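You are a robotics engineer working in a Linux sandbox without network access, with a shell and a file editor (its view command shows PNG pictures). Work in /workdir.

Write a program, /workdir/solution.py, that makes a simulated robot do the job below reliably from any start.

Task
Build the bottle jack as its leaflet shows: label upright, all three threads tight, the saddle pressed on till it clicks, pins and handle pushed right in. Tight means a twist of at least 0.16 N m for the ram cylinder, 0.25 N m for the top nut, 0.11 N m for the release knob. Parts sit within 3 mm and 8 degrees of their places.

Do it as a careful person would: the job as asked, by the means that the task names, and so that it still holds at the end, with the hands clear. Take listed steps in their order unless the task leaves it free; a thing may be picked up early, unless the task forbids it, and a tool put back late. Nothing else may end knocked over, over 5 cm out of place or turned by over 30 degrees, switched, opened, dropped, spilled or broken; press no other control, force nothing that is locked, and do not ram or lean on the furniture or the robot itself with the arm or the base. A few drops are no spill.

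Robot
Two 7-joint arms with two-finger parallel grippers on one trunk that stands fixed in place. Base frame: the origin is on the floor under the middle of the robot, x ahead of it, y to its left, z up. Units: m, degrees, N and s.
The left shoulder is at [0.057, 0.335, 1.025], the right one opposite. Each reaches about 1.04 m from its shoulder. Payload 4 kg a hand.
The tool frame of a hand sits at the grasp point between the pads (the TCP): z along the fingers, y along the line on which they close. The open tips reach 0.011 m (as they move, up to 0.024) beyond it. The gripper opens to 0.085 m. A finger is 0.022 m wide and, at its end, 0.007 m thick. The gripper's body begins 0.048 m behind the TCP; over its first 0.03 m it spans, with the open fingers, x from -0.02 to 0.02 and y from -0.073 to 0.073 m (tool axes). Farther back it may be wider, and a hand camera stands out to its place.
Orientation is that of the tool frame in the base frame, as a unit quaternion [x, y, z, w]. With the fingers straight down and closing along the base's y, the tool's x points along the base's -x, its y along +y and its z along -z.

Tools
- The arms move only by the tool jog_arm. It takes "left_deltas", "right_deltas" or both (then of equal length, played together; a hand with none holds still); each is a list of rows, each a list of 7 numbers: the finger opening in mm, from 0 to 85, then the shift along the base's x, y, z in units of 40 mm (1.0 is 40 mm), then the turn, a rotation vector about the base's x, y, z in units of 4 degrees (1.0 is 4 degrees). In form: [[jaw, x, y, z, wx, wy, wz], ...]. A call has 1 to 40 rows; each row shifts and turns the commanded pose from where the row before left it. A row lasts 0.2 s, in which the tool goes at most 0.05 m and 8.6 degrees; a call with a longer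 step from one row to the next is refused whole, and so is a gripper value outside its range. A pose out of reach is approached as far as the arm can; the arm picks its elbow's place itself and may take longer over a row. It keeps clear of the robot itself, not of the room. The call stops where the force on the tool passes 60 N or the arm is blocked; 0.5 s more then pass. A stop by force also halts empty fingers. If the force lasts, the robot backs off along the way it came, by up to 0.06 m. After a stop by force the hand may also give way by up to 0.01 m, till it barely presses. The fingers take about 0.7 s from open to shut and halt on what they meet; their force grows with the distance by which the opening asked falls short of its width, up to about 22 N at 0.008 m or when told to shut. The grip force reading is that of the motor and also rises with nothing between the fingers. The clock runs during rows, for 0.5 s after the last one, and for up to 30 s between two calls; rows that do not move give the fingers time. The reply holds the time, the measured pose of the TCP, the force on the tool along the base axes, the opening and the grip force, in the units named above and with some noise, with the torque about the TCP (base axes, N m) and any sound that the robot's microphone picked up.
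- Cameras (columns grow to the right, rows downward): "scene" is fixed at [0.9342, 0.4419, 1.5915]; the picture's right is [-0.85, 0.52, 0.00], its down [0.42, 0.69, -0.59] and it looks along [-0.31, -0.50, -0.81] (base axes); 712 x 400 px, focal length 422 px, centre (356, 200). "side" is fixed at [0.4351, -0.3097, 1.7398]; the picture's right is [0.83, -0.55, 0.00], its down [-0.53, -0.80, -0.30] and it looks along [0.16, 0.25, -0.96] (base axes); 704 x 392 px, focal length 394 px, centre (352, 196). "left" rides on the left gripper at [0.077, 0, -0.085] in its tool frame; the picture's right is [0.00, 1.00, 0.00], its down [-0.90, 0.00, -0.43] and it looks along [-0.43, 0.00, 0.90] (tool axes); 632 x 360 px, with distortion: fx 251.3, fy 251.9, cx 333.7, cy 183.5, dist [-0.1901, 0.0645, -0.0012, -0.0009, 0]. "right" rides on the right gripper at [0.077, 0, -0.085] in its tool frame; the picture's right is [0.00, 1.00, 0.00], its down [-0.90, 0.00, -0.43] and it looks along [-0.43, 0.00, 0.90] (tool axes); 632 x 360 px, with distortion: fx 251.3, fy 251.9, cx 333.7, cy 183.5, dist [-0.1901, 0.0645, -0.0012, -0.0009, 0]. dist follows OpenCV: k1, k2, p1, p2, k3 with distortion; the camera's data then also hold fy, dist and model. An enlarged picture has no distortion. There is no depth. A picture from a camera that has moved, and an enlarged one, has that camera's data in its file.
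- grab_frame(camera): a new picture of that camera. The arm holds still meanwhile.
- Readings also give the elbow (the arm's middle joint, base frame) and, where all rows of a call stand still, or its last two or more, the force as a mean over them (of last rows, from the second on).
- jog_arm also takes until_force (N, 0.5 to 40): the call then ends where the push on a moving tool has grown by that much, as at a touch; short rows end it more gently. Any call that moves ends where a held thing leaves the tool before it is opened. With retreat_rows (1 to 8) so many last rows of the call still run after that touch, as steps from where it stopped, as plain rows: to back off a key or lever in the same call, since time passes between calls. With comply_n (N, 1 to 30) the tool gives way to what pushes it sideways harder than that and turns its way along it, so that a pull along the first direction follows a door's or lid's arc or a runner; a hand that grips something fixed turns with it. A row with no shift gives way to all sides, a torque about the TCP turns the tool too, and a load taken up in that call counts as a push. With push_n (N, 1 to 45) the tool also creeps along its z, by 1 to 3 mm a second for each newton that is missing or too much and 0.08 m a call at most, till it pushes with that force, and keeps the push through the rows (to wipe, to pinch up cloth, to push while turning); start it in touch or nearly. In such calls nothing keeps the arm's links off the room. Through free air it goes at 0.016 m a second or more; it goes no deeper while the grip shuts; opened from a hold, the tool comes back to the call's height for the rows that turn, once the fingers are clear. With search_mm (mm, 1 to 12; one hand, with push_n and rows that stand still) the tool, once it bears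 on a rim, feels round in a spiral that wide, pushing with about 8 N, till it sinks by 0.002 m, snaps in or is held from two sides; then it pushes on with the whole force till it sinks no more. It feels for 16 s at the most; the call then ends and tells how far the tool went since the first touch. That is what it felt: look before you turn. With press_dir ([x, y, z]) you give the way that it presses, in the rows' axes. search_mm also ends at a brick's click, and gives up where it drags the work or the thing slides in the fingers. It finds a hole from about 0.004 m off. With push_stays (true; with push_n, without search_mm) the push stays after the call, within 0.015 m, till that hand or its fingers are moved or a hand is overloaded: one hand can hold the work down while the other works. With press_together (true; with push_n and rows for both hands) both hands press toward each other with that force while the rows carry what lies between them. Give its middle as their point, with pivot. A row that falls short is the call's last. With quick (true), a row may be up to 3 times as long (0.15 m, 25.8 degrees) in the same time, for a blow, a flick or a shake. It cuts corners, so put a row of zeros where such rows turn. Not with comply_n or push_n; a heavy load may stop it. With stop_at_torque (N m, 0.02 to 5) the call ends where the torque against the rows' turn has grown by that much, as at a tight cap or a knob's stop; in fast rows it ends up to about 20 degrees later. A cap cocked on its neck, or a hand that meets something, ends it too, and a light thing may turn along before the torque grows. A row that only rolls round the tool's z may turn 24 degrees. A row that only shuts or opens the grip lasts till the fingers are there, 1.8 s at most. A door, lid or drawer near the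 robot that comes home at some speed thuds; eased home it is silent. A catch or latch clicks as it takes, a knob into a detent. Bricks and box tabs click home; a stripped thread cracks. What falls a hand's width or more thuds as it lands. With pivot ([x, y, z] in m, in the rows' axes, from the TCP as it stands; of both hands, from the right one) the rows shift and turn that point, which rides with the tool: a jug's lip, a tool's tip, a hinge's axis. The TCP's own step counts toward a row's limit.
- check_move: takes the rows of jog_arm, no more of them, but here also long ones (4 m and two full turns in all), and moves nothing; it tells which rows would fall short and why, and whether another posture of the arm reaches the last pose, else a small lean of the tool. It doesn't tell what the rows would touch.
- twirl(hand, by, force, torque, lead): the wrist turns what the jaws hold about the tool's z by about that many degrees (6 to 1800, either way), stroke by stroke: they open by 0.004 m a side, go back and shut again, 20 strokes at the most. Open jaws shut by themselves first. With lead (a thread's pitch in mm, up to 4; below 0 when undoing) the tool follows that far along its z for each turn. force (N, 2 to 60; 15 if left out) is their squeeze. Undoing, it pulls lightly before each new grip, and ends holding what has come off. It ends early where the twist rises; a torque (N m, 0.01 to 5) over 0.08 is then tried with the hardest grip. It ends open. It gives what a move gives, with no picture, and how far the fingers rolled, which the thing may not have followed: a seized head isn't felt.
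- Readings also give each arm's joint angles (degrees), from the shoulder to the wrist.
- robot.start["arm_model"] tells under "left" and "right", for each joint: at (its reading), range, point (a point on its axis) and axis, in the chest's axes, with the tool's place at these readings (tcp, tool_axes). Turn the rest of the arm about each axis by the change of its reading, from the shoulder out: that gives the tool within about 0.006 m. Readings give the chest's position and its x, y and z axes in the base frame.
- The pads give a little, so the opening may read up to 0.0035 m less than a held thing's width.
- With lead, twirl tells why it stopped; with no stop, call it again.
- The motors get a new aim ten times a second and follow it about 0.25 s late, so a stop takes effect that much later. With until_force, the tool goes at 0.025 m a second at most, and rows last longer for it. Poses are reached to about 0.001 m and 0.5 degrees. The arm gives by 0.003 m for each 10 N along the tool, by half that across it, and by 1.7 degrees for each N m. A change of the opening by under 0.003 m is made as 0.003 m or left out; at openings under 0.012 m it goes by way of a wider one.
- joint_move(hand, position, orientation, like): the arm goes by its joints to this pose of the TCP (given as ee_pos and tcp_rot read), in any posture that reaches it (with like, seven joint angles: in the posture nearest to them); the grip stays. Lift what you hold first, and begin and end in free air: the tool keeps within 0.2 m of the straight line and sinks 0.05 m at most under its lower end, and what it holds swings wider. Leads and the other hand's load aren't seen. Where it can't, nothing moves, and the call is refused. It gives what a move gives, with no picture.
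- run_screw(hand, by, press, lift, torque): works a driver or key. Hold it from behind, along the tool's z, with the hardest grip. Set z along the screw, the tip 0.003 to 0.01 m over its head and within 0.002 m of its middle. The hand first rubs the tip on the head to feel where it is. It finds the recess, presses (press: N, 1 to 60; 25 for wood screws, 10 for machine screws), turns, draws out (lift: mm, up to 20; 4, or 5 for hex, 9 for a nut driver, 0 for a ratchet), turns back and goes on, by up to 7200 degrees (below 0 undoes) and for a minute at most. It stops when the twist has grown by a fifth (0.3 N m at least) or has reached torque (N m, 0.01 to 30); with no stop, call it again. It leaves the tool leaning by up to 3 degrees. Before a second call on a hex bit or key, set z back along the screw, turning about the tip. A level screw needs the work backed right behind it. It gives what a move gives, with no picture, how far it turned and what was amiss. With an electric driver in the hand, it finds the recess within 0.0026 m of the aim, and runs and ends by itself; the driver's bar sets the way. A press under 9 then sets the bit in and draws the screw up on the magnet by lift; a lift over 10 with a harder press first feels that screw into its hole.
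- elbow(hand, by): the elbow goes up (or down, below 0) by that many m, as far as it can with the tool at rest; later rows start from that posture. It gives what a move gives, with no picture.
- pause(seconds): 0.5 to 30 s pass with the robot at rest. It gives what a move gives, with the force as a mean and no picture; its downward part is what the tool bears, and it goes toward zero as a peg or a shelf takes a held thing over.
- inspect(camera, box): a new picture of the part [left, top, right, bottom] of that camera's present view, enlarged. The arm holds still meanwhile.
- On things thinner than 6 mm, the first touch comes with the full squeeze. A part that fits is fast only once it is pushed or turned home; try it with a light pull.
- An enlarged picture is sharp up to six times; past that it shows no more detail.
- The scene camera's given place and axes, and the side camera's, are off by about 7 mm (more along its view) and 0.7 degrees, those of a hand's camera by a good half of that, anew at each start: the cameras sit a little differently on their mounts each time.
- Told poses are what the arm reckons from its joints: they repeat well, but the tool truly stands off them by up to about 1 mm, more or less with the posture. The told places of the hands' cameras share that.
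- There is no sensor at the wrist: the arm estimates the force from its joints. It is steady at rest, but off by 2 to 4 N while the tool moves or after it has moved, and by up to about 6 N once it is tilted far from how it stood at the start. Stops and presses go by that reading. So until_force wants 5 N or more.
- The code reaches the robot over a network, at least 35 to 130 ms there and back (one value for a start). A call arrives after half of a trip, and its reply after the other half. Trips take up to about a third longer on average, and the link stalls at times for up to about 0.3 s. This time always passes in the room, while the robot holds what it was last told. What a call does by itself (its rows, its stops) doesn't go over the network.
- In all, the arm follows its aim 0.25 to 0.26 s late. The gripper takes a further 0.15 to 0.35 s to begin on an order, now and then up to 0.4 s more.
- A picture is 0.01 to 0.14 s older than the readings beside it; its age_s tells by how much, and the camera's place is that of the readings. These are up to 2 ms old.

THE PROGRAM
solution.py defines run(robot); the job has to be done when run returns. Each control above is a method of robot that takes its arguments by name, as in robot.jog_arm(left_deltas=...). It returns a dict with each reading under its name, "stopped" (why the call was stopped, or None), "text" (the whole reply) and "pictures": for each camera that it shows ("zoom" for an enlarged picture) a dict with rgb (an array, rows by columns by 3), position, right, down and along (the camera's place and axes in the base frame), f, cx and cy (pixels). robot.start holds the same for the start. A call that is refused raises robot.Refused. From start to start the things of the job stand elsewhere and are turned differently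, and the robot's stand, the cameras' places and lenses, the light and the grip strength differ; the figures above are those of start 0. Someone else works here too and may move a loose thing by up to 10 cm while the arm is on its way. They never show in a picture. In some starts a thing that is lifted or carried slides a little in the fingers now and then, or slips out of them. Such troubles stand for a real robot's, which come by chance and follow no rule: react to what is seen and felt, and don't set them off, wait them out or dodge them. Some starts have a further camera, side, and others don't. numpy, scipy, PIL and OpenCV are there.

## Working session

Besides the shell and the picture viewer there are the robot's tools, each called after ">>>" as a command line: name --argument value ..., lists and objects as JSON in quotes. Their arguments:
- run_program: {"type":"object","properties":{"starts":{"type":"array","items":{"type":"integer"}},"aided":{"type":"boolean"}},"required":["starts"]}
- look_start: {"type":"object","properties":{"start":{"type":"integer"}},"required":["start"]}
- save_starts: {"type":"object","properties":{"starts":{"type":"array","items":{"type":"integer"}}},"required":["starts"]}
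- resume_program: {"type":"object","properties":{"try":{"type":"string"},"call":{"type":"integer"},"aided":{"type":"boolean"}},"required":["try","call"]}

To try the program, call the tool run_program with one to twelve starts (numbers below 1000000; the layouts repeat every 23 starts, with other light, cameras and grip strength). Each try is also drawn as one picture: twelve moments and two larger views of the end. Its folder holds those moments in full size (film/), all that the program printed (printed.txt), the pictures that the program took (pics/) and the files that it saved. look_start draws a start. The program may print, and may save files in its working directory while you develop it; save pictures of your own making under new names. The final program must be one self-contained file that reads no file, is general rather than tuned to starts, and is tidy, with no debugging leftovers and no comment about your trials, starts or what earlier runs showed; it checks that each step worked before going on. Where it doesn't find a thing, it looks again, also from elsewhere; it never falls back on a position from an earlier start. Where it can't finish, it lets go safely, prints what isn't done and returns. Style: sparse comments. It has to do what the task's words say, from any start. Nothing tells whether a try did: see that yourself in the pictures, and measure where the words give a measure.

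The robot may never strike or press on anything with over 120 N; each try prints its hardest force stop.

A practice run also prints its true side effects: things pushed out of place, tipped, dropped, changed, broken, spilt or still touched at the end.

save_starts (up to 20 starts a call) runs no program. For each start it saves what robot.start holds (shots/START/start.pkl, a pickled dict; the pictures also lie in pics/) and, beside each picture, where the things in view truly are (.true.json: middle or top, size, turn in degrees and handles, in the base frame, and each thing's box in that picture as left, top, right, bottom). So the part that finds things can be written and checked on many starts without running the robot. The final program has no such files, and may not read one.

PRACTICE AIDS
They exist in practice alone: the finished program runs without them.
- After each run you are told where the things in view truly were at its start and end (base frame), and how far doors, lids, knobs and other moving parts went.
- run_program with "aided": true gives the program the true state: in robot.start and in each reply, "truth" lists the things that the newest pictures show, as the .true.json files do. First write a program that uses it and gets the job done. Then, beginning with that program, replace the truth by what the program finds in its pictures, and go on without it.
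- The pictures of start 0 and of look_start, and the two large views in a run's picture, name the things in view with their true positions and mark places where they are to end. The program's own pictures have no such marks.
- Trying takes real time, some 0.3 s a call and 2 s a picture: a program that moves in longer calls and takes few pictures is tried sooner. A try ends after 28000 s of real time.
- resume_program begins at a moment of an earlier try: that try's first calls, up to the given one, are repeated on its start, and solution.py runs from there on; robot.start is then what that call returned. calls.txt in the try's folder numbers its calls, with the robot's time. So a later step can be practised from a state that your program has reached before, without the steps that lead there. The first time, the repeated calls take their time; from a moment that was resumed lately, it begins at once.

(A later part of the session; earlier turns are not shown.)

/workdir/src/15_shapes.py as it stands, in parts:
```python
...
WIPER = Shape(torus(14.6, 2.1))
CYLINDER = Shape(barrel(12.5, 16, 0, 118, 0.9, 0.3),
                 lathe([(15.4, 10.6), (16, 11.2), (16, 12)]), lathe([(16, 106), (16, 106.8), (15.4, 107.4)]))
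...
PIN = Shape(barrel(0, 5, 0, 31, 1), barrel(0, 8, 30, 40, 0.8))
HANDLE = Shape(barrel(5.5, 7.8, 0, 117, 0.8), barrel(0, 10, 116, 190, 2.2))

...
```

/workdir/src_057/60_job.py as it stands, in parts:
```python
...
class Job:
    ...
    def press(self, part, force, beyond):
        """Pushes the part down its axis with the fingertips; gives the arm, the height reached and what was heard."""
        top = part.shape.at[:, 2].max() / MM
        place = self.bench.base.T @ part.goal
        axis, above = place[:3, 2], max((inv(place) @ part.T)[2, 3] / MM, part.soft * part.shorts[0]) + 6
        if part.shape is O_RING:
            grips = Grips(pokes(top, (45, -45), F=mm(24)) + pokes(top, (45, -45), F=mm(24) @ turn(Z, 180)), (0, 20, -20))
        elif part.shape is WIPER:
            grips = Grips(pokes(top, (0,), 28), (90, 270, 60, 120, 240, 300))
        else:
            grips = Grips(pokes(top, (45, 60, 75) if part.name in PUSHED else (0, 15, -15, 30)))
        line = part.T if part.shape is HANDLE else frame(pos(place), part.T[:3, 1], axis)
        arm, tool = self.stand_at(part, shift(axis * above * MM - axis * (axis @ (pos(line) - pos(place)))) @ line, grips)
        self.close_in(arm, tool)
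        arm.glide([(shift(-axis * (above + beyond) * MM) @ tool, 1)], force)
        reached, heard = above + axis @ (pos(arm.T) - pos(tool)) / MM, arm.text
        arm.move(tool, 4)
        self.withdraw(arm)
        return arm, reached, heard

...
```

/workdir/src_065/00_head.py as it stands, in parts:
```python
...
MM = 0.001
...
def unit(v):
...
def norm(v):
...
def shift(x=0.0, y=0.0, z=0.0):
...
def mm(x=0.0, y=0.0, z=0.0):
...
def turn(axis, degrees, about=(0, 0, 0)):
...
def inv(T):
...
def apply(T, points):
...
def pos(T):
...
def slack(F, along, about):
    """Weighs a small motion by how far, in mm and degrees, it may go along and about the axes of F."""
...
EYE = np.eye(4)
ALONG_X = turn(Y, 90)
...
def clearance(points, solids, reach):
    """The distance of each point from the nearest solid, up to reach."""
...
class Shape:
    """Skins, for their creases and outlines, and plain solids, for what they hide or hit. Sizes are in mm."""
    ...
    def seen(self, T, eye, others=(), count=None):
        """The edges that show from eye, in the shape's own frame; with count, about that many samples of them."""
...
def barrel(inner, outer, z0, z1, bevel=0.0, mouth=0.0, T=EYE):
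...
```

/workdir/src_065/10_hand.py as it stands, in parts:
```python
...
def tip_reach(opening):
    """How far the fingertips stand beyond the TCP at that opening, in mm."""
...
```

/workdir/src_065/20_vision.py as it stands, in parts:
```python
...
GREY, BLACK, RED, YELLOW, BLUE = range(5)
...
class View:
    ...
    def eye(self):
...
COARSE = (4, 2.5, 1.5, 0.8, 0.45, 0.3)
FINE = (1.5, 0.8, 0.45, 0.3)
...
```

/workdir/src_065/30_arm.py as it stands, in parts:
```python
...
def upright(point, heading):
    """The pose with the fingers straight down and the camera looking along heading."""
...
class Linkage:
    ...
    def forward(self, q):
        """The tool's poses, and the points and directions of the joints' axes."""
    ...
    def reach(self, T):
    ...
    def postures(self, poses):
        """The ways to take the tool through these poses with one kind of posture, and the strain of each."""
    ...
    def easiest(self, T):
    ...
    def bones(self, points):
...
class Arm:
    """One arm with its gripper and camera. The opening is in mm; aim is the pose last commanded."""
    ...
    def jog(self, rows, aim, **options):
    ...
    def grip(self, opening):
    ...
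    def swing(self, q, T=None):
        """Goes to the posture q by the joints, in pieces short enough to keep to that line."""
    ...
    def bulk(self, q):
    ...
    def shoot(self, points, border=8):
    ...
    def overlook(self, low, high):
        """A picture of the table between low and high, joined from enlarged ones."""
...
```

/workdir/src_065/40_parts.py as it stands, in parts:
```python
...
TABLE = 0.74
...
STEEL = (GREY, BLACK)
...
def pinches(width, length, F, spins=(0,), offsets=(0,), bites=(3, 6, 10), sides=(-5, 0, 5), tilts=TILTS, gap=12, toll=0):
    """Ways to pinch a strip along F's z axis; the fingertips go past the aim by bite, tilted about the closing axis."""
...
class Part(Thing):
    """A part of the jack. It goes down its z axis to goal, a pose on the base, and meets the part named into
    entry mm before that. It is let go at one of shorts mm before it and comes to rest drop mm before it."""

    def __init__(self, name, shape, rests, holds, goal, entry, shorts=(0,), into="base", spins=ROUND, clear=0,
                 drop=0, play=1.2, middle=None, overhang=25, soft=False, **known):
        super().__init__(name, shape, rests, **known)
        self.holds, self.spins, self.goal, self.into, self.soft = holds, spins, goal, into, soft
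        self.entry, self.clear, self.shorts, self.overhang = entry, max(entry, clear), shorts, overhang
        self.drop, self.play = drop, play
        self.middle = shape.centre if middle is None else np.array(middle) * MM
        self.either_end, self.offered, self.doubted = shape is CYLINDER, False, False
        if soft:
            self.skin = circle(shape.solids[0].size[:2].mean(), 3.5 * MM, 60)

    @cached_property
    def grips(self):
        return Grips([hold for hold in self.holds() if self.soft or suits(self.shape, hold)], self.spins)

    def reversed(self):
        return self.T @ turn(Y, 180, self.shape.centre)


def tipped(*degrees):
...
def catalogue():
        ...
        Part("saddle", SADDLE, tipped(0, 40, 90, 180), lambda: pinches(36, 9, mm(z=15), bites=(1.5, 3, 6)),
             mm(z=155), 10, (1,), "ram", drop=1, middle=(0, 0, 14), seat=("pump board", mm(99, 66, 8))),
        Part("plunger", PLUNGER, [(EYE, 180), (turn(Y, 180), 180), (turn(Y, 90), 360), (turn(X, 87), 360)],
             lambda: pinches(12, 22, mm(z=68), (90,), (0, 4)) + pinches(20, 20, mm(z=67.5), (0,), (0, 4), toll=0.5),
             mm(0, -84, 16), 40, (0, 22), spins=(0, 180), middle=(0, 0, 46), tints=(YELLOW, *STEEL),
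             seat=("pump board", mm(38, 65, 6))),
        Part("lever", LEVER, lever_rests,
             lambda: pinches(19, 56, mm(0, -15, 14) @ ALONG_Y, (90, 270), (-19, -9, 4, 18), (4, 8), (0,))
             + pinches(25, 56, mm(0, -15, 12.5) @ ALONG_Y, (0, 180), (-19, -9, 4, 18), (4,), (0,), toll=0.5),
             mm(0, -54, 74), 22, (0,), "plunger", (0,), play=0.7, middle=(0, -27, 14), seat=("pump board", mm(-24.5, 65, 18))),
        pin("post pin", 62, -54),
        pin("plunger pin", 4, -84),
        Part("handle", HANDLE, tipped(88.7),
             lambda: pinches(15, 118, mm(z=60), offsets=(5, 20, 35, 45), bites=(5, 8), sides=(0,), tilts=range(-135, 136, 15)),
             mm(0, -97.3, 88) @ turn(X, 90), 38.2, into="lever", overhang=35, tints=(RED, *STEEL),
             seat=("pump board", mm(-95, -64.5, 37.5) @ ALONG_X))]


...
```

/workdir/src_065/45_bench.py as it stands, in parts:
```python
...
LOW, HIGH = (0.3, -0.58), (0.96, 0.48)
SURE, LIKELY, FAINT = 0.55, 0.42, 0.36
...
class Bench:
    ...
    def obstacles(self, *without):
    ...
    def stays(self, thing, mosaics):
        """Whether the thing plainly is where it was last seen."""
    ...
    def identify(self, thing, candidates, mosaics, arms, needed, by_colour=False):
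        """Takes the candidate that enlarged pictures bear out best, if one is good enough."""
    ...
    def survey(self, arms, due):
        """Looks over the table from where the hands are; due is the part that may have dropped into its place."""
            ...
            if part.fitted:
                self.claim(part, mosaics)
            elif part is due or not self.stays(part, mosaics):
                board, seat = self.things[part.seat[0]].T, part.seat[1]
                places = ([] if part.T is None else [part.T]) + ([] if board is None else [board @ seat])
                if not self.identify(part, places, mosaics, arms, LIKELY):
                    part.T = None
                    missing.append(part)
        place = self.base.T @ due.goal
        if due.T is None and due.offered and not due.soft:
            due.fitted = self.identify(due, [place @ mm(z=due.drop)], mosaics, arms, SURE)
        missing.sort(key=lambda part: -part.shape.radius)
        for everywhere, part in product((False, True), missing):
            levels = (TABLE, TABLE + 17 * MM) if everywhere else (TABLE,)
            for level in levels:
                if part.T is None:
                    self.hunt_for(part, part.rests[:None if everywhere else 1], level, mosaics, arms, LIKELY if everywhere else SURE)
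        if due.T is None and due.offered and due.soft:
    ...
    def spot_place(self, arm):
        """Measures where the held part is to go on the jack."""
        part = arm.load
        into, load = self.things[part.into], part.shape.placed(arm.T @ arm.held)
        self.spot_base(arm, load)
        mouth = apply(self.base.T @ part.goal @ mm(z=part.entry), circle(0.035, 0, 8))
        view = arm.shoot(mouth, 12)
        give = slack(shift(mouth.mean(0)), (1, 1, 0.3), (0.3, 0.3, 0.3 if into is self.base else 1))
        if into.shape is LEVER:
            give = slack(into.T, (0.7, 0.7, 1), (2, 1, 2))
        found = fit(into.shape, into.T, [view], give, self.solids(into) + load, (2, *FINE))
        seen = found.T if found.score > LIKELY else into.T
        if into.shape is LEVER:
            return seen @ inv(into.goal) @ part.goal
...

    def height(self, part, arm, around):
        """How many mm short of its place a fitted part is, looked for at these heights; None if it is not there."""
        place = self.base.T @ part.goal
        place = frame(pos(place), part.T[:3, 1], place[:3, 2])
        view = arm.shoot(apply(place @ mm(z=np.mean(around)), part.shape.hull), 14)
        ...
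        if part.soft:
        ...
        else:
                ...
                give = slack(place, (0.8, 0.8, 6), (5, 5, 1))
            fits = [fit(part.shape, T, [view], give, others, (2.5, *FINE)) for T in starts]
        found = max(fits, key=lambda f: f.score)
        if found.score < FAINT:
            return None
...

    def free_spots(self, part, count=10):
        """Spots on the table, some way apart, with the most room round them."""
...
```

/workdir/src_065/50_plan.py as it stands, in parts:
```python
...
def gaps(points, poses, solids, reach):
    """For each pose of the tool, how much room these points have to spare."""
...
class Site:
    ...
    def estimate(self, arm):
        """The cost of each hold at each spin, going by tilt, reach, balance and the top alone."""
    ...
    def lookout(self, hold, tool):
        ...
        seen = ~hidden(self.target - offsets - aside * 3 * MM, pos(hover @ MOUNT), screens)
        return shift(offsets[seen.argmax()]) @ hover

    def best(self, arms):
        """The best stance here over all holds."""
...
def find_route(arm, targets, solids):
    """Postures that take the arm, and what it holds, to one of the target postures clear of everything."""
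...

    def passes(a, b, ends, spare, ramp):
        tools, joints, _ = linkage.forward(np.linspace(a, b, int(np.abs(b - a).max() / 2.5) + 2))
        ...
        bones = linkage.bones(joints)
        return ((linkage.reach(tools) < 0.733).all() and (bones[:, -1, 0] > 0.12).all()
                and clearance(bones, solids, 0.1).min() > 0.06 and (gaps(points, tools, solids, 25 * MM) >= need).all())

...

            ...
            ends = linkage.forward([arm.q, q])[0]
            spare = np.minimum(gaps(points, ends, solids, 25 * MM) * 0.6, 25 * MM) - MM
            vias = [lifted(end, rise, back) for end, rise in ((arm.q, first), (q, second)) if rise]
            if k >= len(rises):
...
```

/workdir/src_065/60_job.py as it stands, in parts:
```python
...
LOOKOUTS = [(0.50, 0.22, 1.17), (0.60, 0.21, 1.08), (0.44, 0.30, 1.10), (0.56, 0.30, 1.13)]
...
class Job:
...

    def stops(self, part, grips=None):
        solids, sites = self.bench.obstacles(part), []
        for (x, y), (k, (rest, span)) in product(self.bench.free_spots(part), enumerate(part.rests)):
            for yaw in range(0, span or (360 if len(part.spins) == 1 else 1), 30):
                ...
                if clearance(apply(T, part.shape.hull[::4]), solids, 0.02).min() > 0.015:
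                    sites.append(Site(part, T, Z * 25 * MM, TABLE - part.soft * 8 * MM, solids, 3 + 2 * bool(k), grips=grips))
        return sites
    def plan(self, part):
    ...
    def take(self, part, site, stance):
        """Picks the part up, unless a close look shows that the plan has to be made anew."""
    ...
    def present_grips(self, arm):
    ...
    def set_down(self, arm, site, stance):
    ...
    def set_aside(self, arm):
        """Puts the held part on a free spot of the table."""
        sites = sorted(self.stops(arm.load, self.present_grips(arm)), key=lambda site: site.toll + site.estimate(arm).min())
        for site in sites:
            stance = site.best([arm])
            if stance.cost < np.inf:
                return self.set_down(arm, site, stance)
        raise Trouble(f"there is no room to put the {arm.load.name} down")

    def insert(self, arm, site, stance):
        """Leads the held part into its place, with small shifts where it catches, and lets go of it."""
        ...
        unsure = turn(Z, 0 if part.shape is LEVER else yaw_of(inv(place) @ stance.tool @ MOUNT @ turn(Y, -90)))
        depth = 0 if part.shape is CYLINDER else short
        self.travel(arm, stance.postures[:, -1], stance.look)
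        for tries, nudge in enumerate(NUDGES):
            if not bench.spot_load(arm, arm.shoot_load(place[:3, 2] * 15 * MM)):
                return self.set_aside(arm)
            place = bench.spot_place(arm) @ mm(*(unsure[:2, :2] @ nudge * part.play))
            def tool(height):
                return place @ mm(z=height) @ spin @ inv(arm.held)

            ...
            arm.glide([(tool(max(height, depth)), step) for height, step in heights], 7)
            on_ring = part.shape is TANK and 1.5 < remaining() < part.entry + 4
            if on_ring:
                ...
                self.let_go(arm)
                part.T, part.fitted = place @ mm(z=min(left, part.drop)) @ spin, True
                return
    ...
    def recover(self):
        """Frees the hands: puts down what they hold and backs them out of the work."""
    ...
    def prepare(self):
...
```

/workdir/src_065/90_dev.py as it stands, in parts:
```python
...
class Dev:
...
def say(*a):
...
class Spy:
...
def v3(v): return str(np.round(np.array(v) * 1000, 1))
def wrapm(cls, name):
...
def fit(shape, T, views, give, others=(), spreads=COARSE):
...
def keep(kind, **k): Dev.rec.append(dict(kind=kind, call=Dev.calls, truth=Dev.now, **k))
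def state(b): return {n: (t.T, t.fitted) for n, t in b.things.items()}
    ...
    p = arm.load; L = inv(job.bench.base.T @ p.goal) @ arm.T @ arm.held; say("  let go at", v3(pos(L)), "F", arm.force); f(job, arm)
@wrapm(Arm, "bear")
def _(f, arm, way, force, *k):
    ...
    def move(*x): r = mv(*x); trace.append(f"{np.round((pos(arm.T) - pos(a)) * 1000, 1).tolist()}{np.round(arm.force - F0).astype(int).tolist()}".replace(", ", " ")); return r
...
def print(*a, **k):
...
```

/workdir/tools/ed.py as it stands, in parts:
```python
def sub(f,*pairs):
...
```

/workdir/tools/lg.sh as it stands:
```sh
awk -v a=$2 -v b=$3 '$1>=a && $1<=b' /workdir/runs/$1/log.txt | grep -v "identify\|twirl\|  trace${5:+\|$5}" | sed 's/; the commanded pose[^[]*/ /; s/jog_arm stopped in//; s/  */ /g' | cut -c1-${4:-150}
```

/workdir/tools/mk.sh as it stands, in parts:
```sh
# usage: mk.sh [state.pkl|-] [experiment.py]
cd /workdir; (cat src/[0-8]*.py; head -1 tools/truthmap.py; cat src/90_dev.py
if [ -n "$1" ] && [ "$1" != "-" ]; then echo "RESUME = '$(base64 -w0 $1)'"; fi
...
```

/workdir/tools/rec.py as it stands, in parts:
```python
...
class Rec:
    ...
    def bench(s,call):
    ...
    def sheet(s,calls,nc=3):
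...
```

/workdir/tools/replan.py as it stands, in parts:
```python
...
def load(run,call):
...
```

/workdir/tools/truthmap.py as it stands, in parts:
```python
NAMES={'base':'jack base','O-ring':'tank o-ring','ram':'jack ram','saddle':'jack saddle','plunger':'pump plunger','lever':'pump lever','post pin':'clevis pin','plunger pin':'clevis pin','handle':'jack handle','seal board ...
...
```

```bash
cd /workdir && sh tools/lg.sh 065_start5 440 640 190 "squeeze\|  base" | grep -A200 "INSTALL wiper" | head -60
```

```text
 472 1115 INSTALL wiper ring
 472 1115 PLAN wiper ring to goal left tilt 42/42 w4 cost 2.9 0s
 480 1132 spot wiper ring s0.82/0.82x1 moved [ 0.3 -1.5 0. ] e[-0.2 0.4 0.3] y-80 t0
 493 1150 load wiper ring True s0.62/0.62x1 slid [ 0.1 0.1 -0.2] [-0.1 -2.5 -2. ] e[-0.4 0.5 0.1] y-157 t5
 495 1150 place s0.42/0.42x1 [ 0.2 0.9 -0.1] [0. 0. 0.]
 496 1154 let go at [ 0.3 1.2 19.3] F [-3.6 -1.8 2.4]
 498 1157 finish
 510 1186 row 24 (right hand): touch [] [[0.7, 2.4, 1.1]]
 513 1189 bear 12 [5.] 3 [0.0 -0.3 -5.2][1 0 1] [0.2 -1.2 -3.8][-1 -1 2]
 516 1198 row 14 (right hand): touch [] [[1.8, -1.0, 1.9]]
 524 1206 bear 12 [16.] 8 [0.4 0.2 -2.6][1 0 13] [0.6 0.5 -1.7][0 1 1]
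 525 1207 row 3 (right hand): the held thing left the tool [] [[0.2, 0.9, 1.0]]
 526 1209 press wiper ring 12 15.2
 528 1209 height wiper ring None e[ 1.6 -5.8 -12. ] y-156 t61
 528 1209 !! wiper ring: the wiper ring is not on the jack
 562 1249 height wiper ring 0.0 e[ 1.4 -6.7 -11.9] y-156 t61
 562 1249 survey 11s missing []
 562 1249 finish
 578 1296 row 28 (right hand): touch [] [[1.1, 0.0, 0.2]]
 581 1305 row 13 (right hand): touch [] [[0.6, 0.6, 1.9]]
 588 1313 bear 12 [15.8] 7 [0.2 0.1 -2.7][-2 -2 12] [0.4 0.3 -2.5][1 0 2]
 589 1314 row 3 (right hand): the held thing left the tool [] [[0.2, 1.1, -1.2]]
 590 1316 press wiper ring 12 14.9
 592 1316 height wiper ring None e[ 2.4 -6.8 -12.9] y-153 t62
 592 1316 !! wiper ring: the wiper ring is not on the jack
 626 1354 height wiper ring 4.0 e[ 2.4 -6.8 -8.9] y-153 t62
 626 1354 survey 13s missing []
 626 1354 finish
```

```bash
cd /workdir && export OMP_NUM_THREADS=1 OPENBLAS_NUM_THREADS=1 && cat > /tmp/a.py <<'E'
import sys; sys.path.insert(0,'tools')
from rec import *
R=Rec('065_start5'); ims=[]
cs=[c for c in R.by if 490<=c<=563]
for c in cs:
    t=[t for t in R.by[c]['truth'] if 'wiper' in t['name']]
    if c<530 or c>560: print(c,R.by[c]['arm'],[(x['centre'],x['tilt'],x['foot_top_z']) for x in t])
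R.sheet([495,[c for c in cs if 496<c<520][0],528,562],2)
E
python3 /tmp/a.py; grep -a "bear\|trace" runs/065_start5/log.txt | sed -n '/^ 51[0-9]/p;/^ 52/p' | cut -c1-300;  grep -a -A12 "load wiper" runs/06[45]*/log.txt | grep -a "let go\|press wiper\|height wiper\|load wiper" | cut -c6-140 | head -70
```

```text
491 left [([0.676, -0.065, 0.937], 5, [0.932, 0.941])]
493 left [([0.676, -0.065, 0.922], 5, [0.918, 0.927])]
494 left [([0.676, -0.065, 0.922], 5, [0.918, 0.927])]
495 left [([0.676, -0.065, 0.922], 5, [0.918, 0.927])]
507 right [([0.686, -0.061, 0.902], 31, [0.886, 0.917])]
527 right [([0.684, -0.056, 0.899], 61, [0.877, 0.922])]
528 right [([0.684, -0.056, 0.899], 61, [0.877, 0.922])]
561 right [([0.684, -0.056, 0.899], 61, [0.877, 0.922])]
562 left [([0.684, -0.056, 0.899], 61, [0.877, 0.922])]
 513  1189   bear 12 [5.] 3  [0.0 -0.3 -5.2][1 0 1] [0.2 -1.2 -3.8][-1 -1 2]
 513  1189    trace [0.7 -0.4 -2.3][-1 -1 1] [0.0 -0.3 -5.2][1 0 1] [0.2 -1.2 -3.8][-1 -1 2]
 524  1206   bear 12 [16.] 8  [0.4 0.2 -2.6][1 0 13] [0.6 0.5 -1.7][0 1 1]
 524  1206    trace [0.5 0.2 -0.5][-1 0 5] [0.6 0.4 -1.0][-1 -1 7] [0.5 0.4 -1.1][0 0 8] [0.6 0.4 -1.5][-1 0 10] [0.3 0.0 -1.6][1 0 11] [0.2 0.0 -1.9][1 0 12] [0.4 0.2 -2.6][1 0 13] [0.6 0.5 -1.7][0 1 1]
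065_start12/log.txt: 487  1129   load wiper ring True s0.56/0.56x1 slid [-0.1  0.1  0. ] [-0.  -0.3  0.1] e[-0.8 -0.3 -0.1] y165 t1
065_start12/log.txt- 490  1133   let go at [ 0.3  0.2 19.4] F [-0.9 -0.4  1.1]
065_start12/log.txt- 513  1194  press wiper ring 12 1.4
065_start12/log.txt- 515  1194  height wiper ring 4.0  e[-0.5 -2.   4.2] y168 t0
065_start13/log.txt: 462  1105   load wiper ring True s0.49/0.49x1 slid [-0.7  0.1 -0.6] [-0.9 -0.4  0.6] e[-0.7 -0.4 -0.8] y89 t1
065_start13/log.txt- 465  1110   let go at [ 0.5 -0.1 18.5] F [1.1 1.6 1.6]
065_start13/log.txt- 484  1161  press wiper ring 12 0.6
065_start13/log.txt- 486  1161  height wiper ring 8.0  e[-0.4  0.9  8.1] y89 t0
065_start2/log.txt: 490  1139   load wiper ring True s0.52/0.52x1 slid [-0.   0.3 -0.5] [-1.6 -0.7 -1. ] e[0.5 0.5 0.7] y75 t2
065_start2/log.txt- 493  1143   let go at [ 0.1 -0.4 18.8] F [4.2 0.  0. ]
065_start2/log.txt- 515  1184  press wiper ring 12 0.6
065_start2/log.txt- 517  1184  height wiper ring 0.0  e[0.5 0.5 0.1] y75 t0
065_start21/log.txt: 499  1125   load wiper ring True s0.52/0.52x1 slid [ 1.5 -0.2  0.7] [0.3 0.6 2.1] e[ 0.8 -0.9  0.6] y-156 t3
065_start21/log.txt- 502  1129   let go at [-0.3 -0.2 19.3] F [1.7 0.4 0.8]
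065_start21/log.txt- 523  1185  press wiper ring 12 0.6
065_start21/log.txt- 525  1185  height wiper ring 0.0  e[ 0.1 -1.   0.2] y-154 t0
065_start22/log.txt: 437  1046   load wiper ring True s0.66/0.66x1 slid [ 0.6 -0.2 -0. ] [1.  0.2 1.2] e[ 0.1  0.3 -0.3] y170 t1
065_start22/log.txt- 440  1050   let go at [-0.5 -0.3 19.7] F [-2.3 -1.4  0. ]
065_start3/log.txt: 527  1214   load wiper ring True s0.59/0.59x1 slid [ 1.5 -0.4  0.3] [ 0.7 -0.9  3.3] e[0.6 0.2 0.2] y156 t5
065_start3/log.txt- 530  1218   let go at [ 0.4  0.2 18.8] F [ 0.   1.3 -0.6]
065_start3/log.txt- 546  1259  press wiper ring 12 0.3
065_start3/log.txt- 548  1259  height wiper ring 4.0  e[-0.6  0.1  4.1] y156 t0
065_start5/log.txt: 493  1150   load wiper ring True s0.62/0.62x1 slid [ 0.1  0.1 -0.2] [-0.1 -2.5 -2. ] e[-0.4  0.5  0.1] y-157 t5
065_start5/log.txt- 496  1154   let go at [ 0.3  1.2 19.3] F [-3.6 -1.8  2.4]
065_start6/log.txt: 476  1128   load wiper ring True s0.77/0.77x1 slid [ 0.4 -0.1  0. ] [0.8 0.1 0.9] e[ 0.1  0.8 -0.8] y169 t1
065_start6/log.txt- 479  1132   let go at [ 0.1 -0.7 18.9] F [-0.7 -1.   0.3]
065_start6/log.txt- 494  1172  press wiper ring 12 1.5
065_start6/log.txt- 496  1172  height wiper ring 4.0  e[0.1 0.1 4. ] y175 t0
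065_start7/log.txt: 411  1037   load wiper ring True s0.6/0.6x1 slid [0.3 0.  0.1] [-0.6 -0.3 -0.9] e[ 0.1  1.  -0.2] y125 t2
065_start7/log.txt- 414  1042   let go at [ 0.3 -0.4 18.8] F [-0.5 -0.9  0.4]
065_start7/log.txt- 434  1094  press wiper ring 12 1.5
065_start7/log.txt- 436  1094  height wiper ring 0.0  e[-0.5  0.4  0. ] y119 t0
065_start9/log.txt: 638  1418   load wiper ring True s0.69/0.69x1 slid [-0.2 -0.1 -0.1] [-0.4 -0.2 -0.1] e[-0.4  0.4  0.1] y171 t0
065_start9/log.txt- 641  1422   let go at [ 0.7  0.4 19.3] F [-0.2 -0.1  0.8]
065_start9/log.txt- 666  1475  press wiper ring 12 1.7
065_start9/log.txt- 668  1475  height wiper ring 0.0  e[ 0.2 -1.6 -0. ] y172 t0
```

View /tmp/m.png

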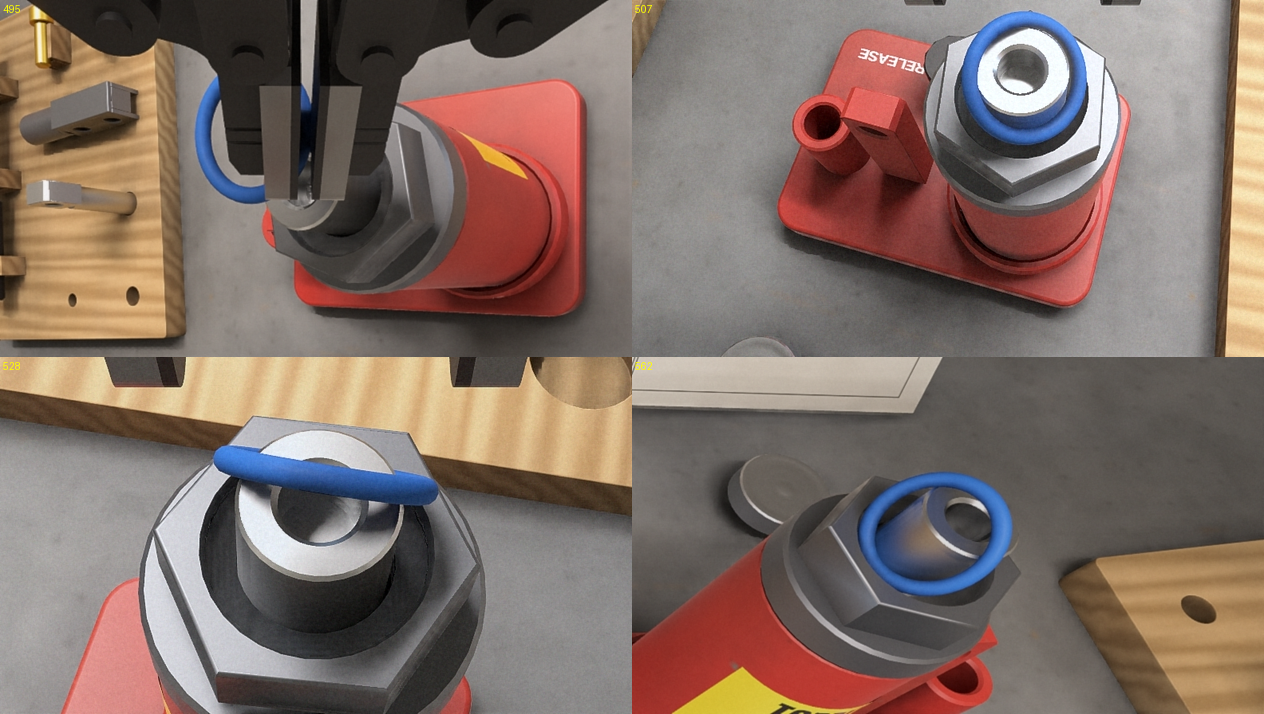

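```bash
cd /workdir && for r in runs/0[3-6]*; do [ -f $r/log.txt ] && grep -a -q "no longer in the" $r/log.txt && grep -a "no longer in the" $r/log.txt | while read c t rest; do echo "== $r $c $rest"; awk -v c=$c '$1>=c-9 && $1<=c' $r/log.txt | grep -a "squeeze\|left the tool\|load " | cut -c1-170 | sed 's/; the commanded.*\] \[/ /'; awk -v c=$c '$1>c' $r/log.txt | grep -a "identify.*True\|survey" | grep -a -v "e\[.\{0,18\}\] y-*[0-9]* t0$" | head -3 | cut -c1-190; done; done 2>/dev/null | head -90
```

```text
== runs/047_start4 169 !! O-ring: the O-ring is no longer in the fingers
 163   361   squeeze 56.0 1.8 F [ 0.8 -0.2  1.8] off [-0.1 -0.1  0.4]
 169   368   load O-ring False s0.05/0.36x14 slid [0. 0. 0.] [0. 0. 0.] e[ 147.6 -143.4   24.3] y-78 t0
 202   397  identify ram cylinder True rough [np.float64(0.47), np.float64(0.09)] zoom [np.float64(0.68)] [402.8 -50.8 756. ] yaw 91 e[-1.2  0.2 -0. ] y-177 t90
 236   397  identify handle True rough [np.float64(0.65), np.float64(0.65)] zoom [np.float64(0.62), np.float64(0.61)] [ 592.7 -380.5  777.7] yaw -178 e[-2.3 -0.5 -0.3] y-6 t4
 248   397 survey 50s missing ['plunger']
== runs/056_start0 231 !! release knob: the release knob is no longer in the fingers
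 225   326   load release knob True s0.62/0.7x2 slid [ 1.  -0.  -0.9] [-0.  -1.9 -0. ] e[0.5 0.9 0.9] y102 t0
 230   335    joint_move stopped (right hand): the held thing left the tool ]
 279   368  identify release knob True rough [0.49, 0.38, 0.36, 0.33] zoom [0.42] [794.6  22.7 749.9] yaw 179 e[185.6 109.7 -46.1] y91 t16
 279   368 survey 61s missing []
 327   469 survey 39s missing ['release knob']
== runs/057_start14 427 !! ram: the ram is no longer in the fingers
 420   946   load ram True s0.58/0.61x14 slid [ 0.5  0.  -0.1] [ 0.1  0.5 -0. ] e[0.7 1.1 0.1] y17 t0
 426   962    jog_arm stopped in row 8 (left hand): the held thing left the tool [0.1, 1.1, -1.5]]
 459   993 survey 13s missing []
 780  1646  identify handle True rough [0.49, 0.37, 0.29, 0.26] zoom [0.47] [ 555.1 -265.9  766.5] yaw -148 e[ 5.1  1.1 -1.5] y-147 t13
 780  1646 survey 46s missing []
== runs/057_start14 744 !! handle: the handle is no longer in the fingers
 736  1595   squeeze [(0.0, 15.1, 34.9)] F [-0.1  0.4  0.1] off [-0.1  0.2  0.2]
 743  1612    joint_move stopped (right hand): the held thing left the tool ]
 780  1646  identify handle True rough [0.49, 0.37, 0.29, 0.26] zoom [0.47] [ 555.1 -265.9  766.5] yaw -148 e[ 5.1  1.1 -1.5] y-147 t13
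 780  1646 survey 46s missing []
== runs/065_start12 664 !! plunger pin: the plunger pin is no longer in the fingers
 662  1409   squeeze [(0.0, 16.0, 39.8)] F [-1.4  2.1  0.3] off [-0.1 -0.8  0. ]
 663  1412    jog_arm stopped in row 8 (right hand): the held thing left the tool [0.4, 0.6, -1.9]]
 718  1448 survey 29s missing ['plunger pin']
 760  1466 survey 25s missing ['plunger pin']
 786  1483 survey 18s missing ['plunger pin']
== runs/065_start21 611 !! lever: the lever is no longer in the fingers
 607  1314   squeeze [(0.0, 19.2, 23.9)] F [-1.2  0.5  1.9] off [0.2 0.1 0. ]
 610  1318    joint_move stopped (right hand): the held thing left the tool ]
 652  1361 survey 53s missing ['lever']
 687  1406  identify lever True rough [0.67, 0.6, 0.57, 0.42] zoom [0.53, 0.52] [735.7   6.9 787.8] yaw 130 e[200.7 214.9  21.8] y-117 t84
 687  1406 survey 43s missing []
== runs/065_start9 189 !! O-ring: the O-ring is no longer in the fingers
 184   397   squeeze [(0.0, 4.0, 27.0)] F [ 1.4 -1.2  2.8] off [-0.5  1.3  0.8]
 188   405    joint_move stopped (left hand): the held thing left the tool ]
 223   444  identify O-ring True rough [0.97, 0.97, 0.19, 0.15] zoom [0.92] [805.8  76.3 742. ] yaw -1 
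 223   444 survey 11s missing []
 323   622  identify ram cylinder True rough [0.7, 0.7, 0.52, 0.5] zoom [0.71] [531.8  83.1 755.9] yaw 13 e[ 0.8  0.1 -0.1] y-72 t90
== runs/065_start9 290 !! ram cylinder: the ram cylinder is no longer in the fingers
 288   583   squeeze [(0.0, 31.6, 30.6)] F [ 1.7 -1.   0.7] off [-0.2  0.2  0.3]
 289   585    jog_arm stopped in row 8 (left hand): the held thing left the tool [0.5, -1.5, -0.4]]
 323   622  identify ram cylinder True rough [0.7, 0.7, 0.52, 0.5] zoom [0.71] [531.8  83.1 755.9] yaw 13 e[ 0.8  0.1 -0.1] y-72 t90
 323   622 survey 16s missing []
 973  1861  identify handle True rough [0.48, 0.14] zoom [0.45] [519.9 -23.  749.5] yaw 63 e[-1.1 -1.  -0.5] y62 t39
```

```bash
cd /workdir && export OMP_NUM_THREADS=1 OPENBLAS_NUM_THREADS=1 && python3 - <<'E'
import sys; sys.path.insert(0,'tools')
from ed import *
sub('15_shapes.py','HANDLE = Shape(barrel(5.5, 7.8, 0, 117, 0.8), barrel(0, 10, 116, 190, 2.2))','HANDLE = Shape(barrel(5.8, 7.8, 0, 116.4, 0.6), barrel(0, 9.8, 115.4, 190, 1.7))')
sub('40_parts.py',
'''It is let go at one of shorts mm before it and comes to rest drop mm before it."""''','''It is let go at one of shorts mm before it, comes to rest drop mm before it and may sag."""''',
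'drop=0, play=1.2, middle=None, overhang=25, soft=False, **known):','drop=0, sag=EYE, play=1.2, middle=None, overhang=25, soft=False, **known):',
'self.drop, self.play = drop, play','self.drop, self.sag, self.play = drop, sag, play',
'Part("handle", HANDLE, tipped(88.7),','Part("handle", HANDLE, tipped(89),',
'pinches(15, 118, mm(z=60)','pinches(15.6, 113, mm(z=58)',
'offsets=(5, 20, 35, 45), bites=(5, 8), sides=(0,), tilts=range(-135, 136, 15)),\n             mm(0, -97.3, 88) @ turn(X, 90), 38.2, into="lever", overhang=35, tints=(RED, *STEEL),',
'offsets=(7, 22, 34, 44), bites=(5, 8), sides=(0,), tilts=range(-135, 136, 15)),\n             mm(0, -97.8, 87.5) @ turn(X, 90), 38.3, into="lever", sag=mm(y=-0.5) @ turn(X, 5), overhang=35, tints=(RED, *STEEL),',
'mm(-95, -64.5, 37.5) @ ALONG_X','mm(-95, -64.5, 37.9) @ ALONG_X',
'pinches(25, 56, mm(0, -15, 12.5)','pinches(25.4, 56, mm(0, -15, 12.7)')
sub('45_bench.py',
'''        place = self.base.T @ due.goal
        if due.T is None''','''        place = self.base.T @ due.goal @ due.sag
        if due.T is None''',
'''            give = slack(into.T, (0.7, 0.7, 1), (2, 1, 2))
''','''            into.T = self.base.T @ into.goal
            give = slack(into.T, (0.7, 0.7, 0.25), (0.25, 0.5, 2))
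''',
'''        place = self.base.T @ part.goal
        place = frame''','''        place = self.base.T @ part.goal @ part.sag
        place = frame''',
'''            fits = [fit(part.shape, T, [view], give, others, (2.5, *FINE)) for T in starts]
''','''            fits = [fit(part.shape, T, [view], give, others, COARSE[part.shape is not HANDLE:]) for T in starts]
''')
sub('50_plan.py',
'''        return shift(offsets[seen.argmax()]) @ hover''','''        free = clearance(apply(shift(self.out) @ self.T, self.part.shape.hull) + offsets[:, None], self.solids, 5 * MM).min(1) > 4 * MM
        return shift(offsets[(seen & free).argmax()]) @ hover''',
'''    def passes(a, b, ends, spare, ramp):''','''    start = linkage.bones(linkage.forward(arm.q)[1])
    berth, nearest = min(0.06, clearance(start, solids, 0.1).min() - 3 * MM), min(0.12, start[0, -1, 0] - 3 * MM)

    def passes(a, b, ends, spare, ramp):''',
'''(linkage.reach(tools) < 0.733).all() and (bones[:, -1, 0] > 0.12).all()
                and clearance(bones, solids, 0.1).min() > 0.06 and''','''(linkage.reach(tools[1:]) < 0.733).all() and (bones[:, -1, 0] > nearest).all()
                and clearance(bones, solids, 0.1).min() > berth and''',
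'''            spare = np.minimum(gaps(points, ends, solids, 25 * MM) * 0.6, 25 * MM) - MM
''','''            spare = gaps(points, ends, solids, 25 * MM)
            spare = np.minimum(spare * 0.6, (spare[0], 25 * MM)) - MM
''')
sub('60_job.py',
'''    def stops(self, part, grips=None):
        solids, sites = self.bench.obstacles(part), []
        for (x, y), (k, (rest, span)) in product(self.bench.free_spots(part), enumerate(part.rests)):''','''    def stops(self, part, grips=None, count=10, drop=0):
        solids, sites, level = self.bench.obstacles(part), [], TABLE - max(drop, 8 * part.soft) * MM
        for (x, y), (k, (rest, span)) in product(self.bench.free_spots(part, count), enumerate(part.rests)):''',
'Z * 25 * MM, TABLE - part.soft * 8 * MM, solids,','Z * 25 * MM, level, solids,',
'''        sites = sorted(self.stops(arm.load, self.present_grips(arm)), key=lambda site: site.toll + site.estimate(arm).min())
        for site in sites:
            stance = site.best([arm])
            if stance.cost < np.inf:
                return self.set_down(arm, site, stance)
''','''        for count, drop in ((10, 0), (30, 4), (30, 12)):
            sites = self.stops(arm.load, self.present_grips(arm), count, drop)
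            for site in sorted(sites, key=lambda site: site.toll + site.estimate(arm).min()):
                stance = site.best([arm])
                if stance.cost < np.inf:
                    return self.set_down(arm, site, stance)
''',
'''        depth = 0 if part.shape is CYLINDER else short
''','''        depth = 0 if part.shape is CYLINDER else short
        wall = apply(inv(arm.held), Z * tip_reach(4) * MM - X * 11 * MM)
        side = unit(wall * (1, 1, 0)) * MM
        cocked = shift(-1.2 * side) @ turn(np.cross(side, Z), 10, wall) if part.shape is WIPER else EYE
''',
'''return place @ mm(z=height) @ spin @ inv(arm.held)''','''return place @ mm(z=height) @ spin @ cocked @ inv(arm.held)''',
'''            on_ring = part''','''            if part.shape is WIPER:
                arm.move(shift((place @ spin)[:3, :3] @ side * 2.8) @ arm.aim, 1)
            on_ring = part''',
'''place @ mm(z=min(left, part.drop)) @ spin, True''','''place @ part.sag @ mm(z=min(left, part.drop)) @ spin, True''')
sub('45_bench.py','def free_spots(self, part, count=10):','def free_spots(self, part, count):')
sub('90_dev.py','''@wrapm(Arm, "bear")''','''@wrapm(Arm, "glide")
def _(f, arm, legs, *a):
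    ok = f(arm, legs, *a)
    if len(legs) == 5 and not ok and arm.load: say("   stuck at", v3(pos(inv(Dev.job.bench.base.T @ arm.load.goal) @ arm.T @ arm.held)), "entry", arm.load.entry)
    return ok
@wrapm(Job, "__init__")
def _(f, job, robot): Dev.job = job; f(job, robot)
@wrapm(Arm, "bear")''')
E
cat tools/mk.sh; cat exp/t4.py; grep -n "def tip_reach" -A6 src/10_hand.py; ls runs/065_start{5,12,13,2,21,22,3,6,7,9}/state_* | awk -F/ '{print $2, $3}' | while read r s; do python3 -c "
import pickle,sys
d=pickle.load(open('runs/$r/$s','rb'))
if d['part'] in('wiper ring',): print('$r',d['call'],d['part'],end='; ')"; done 2>&1 | tail -3
```

```text
# usage: mk.sh [state.pkl|-] [experiment.py]
cd /workdir; (cat src/[0-8]*.py; head -1 tools/truthmap.py; cat src/90_dev.py
if [ -n "$1" ] && [ "$1" != "-" ]; then echo "RESUME = '$(base64 -w0 $1)'"; fi
if [ -n "$2" ]; then cat $2; fi) > solution.py; python3 -m py_compile solution.py && wc -l solution.py
def EXPERIMENT(job):
    ring = job.bench.things["O-ring"]
    k = int(abs(job.arms[0].T[0, 3]) * 1e4) % 4
    ring.goal = ring.goal @ turn(Z, (7.5, 5, 7.5, 9.5)[k])
    job.prepare(); job.survey(ring); job.bring(ring)
    def tell(arm):
        arm.shoot(apply(job.bench.base.T, BASE.hull))
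        t = {x["name"]: x for x in Dev.now}; o, b = t["tank o-ring"], t["jack base"]
        _print("h", round((o["centre"][2] - 0.7618) * 1000, 1), "tilt", o["tilt"], "yaw", (o["yaw"] - b["yaw"]) % 360, (o["yaw"] - b["yaw"]) % 15)
    arm = min(job.arms, key=lambda arm: norm(pos(arm.T) - ring.centre)); tell(arm)
    if Dev.now and [x for x in Dev.now if x["name"] == "tank o-ring"][0]["centre"][2] > 0.763:
        arm, r = job.press(ring, Push((25,), 6.5, 44), 25); tell(arm)
7:def tip_reach(opening):
8-    """How far the fingertips stand beyond the TCP at that opening, in mm."""
9-    return np.sqrt(57.5 ** 2 - (opening / 2 - 5.7) ** 2) - 34
10-
11-
12-def link(a, b, thick, wide):
13-    a, b = np.array([0, *a]), np.array([0, *b])
065_start12 463 wiper ring; 065_start12 492 wiper ring; 065_start13 434 wiper ring; 065_start13 467 wiper ring; 065_start2 467 wiper ring; 065_start2 495 wiper ring; 065_start21 478 wiper ring; 065_start21 504 wiper ring; 065_start22 414 wiper ring; 065_start22 442 wiper ring; 065_start3 509 wiper ring; 065_start3 532 wiper ring; 065_start5 472 wiper ring; 065_start5 498 wiper ring; 065_start5 528 wiper ring; 065_start5 562 wiper ring; 065_start5 592 wiper ring; 065_start5 626 wiper ring; 065_start5 656 wiper ring; 065_start5 681 wiper ring; 065_start5 705 wiper ring; 065_start5 739 wiper ring; 065_start5 769 wiper ring; 065_start5 803 wiper ring; 065_start6 457 wiper ring; 065_start6 481 wiper ring; 065_start7 393 wiper ring; 065_start7 416 wiper ring; 065_start9 614 wiper ring; 065_start9 643 wiper ring; 
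```

```bash
cd /workdir && cat > exp/drop.py <<'E'
def EXPERIMENT(job):
    b = job.bench; job.prepare(); job.survey(b.parts[0])
    rng = np.random.default_rng(int(abs(job.arms[0].mount[0, 3]) * 1e8) % 100000)
    b.hunt_for = lambda *a: False
    small = [b.things[n] for n in ("post pin", "plunger pin", "lever", "plunger", "release knob", "saddle", "wiper ring", "O-ring", "top nut", "handle")]
    big = [b.things[n] for n in ("ram", "ram cylinder", "oil tank")]
    for part in [*rng.permutation(small), *rng.permutation(big)]:
        if part.T is None: continue
        try:
            move = job.plan(part)
            if not job.take(part, move.start, move.pick): continue
            arm = move.pick.arm
            path = [arm.q, *find_route(arm, move.place.postures[:, -1], b.obstacles() + arm.partner.bulk(arm.partner.q))]
            qs = np.concatenate([np.linspace(p, q, int(np.abs(p - q).max() / 3) + 2) for p, q in zip(path, path[1:])])
            k = int(rng.uniform(0, 0.8) ** 1.5 * (len(qs) - 3))
            for q in path[1:]:
                j = np.abs(qs - q).max(1).argmin()
                if j < k: arm.swing(q)
            if k: arm.swing(qs[k])
            way = unit(pos(arm.linkage.forward(qs[k + 2])[0][0]) - pos(arm.T)) * rng.uniform(0.1, 0.4); way[2] = max(way[2], 0)
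            lost = arm.T @ arm.held; arm.load = None; arm.jaw = min(arm.opening + 14, 85)
            arm.jog([np.r_[way, 0, 0, 0]] * 4, None); arm.move(mm(z=30) @ arm.aim)
        except Trouble as t:
            say("!!", t)
            with suppress(Trouble): job.recover()
            continue
        x, y, z = LOOKOUTS[job.surveys % 2]; job.surveys += 1
        for arm in sorted(job.arms, key=lambda arm: arm.side * arm.T[1, 3]):
            T = upright((x, y * arm.side, z), X); job.swing(arm, arm.linkage.easiest(T), T); arm.grip(85)
        before = state(b); c0 = Dev.calls; seen = []
        en = Arm.enlarge
        def enl(a, box):
            v = en(a, box); seen.extend(Dev.now); return v
        Arm.enlarge = enl; mos = [arm.overlook(LOW, HIGH) for arm in job.arms]; Arm.enlarge = en
        seen = list({(t["name"], tuple(t["centre"])): t for t in seen}.values())
        known = [p.centre for p in b.parts if p.T is not None and p.shape is part.shape] + Dev.gone.get(part.shape, [])
        ts = [t for t in seen if t["name"] == NAMES.get(part.name, part.name) and all(norm(k - t["centre"]) > 0.004 for k in known)]
        keep("drop", name=part.name, lost=lost, state=before, seen=seen, true=ts[0] if ts else None)
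        if ts:
            c = np.array(ts[0]["centre"]); Dev.gone.setdefault(part.shape, []).append(c)
            for arm in job.arms: arm.shoot(c + np.r_[np.eye(3), -np.eye(3)] * part.shape.radius * 1.1, 6)
        say("DROP", part.name, v3(apply(lost, part.shape.centre)), ts and (ts[0]["centre"], ts[0]["tilt"]))
        for p in b.parts:
            if p.T is not None and not b.stays(p, mos) and not b.identify(p, [p.T], mos, job.arms, LIKELY): p.T = None
Dev.gone = {}
E
sh tools/mk.sh - exp/drop.py
```

```text
2210 solution.py
```

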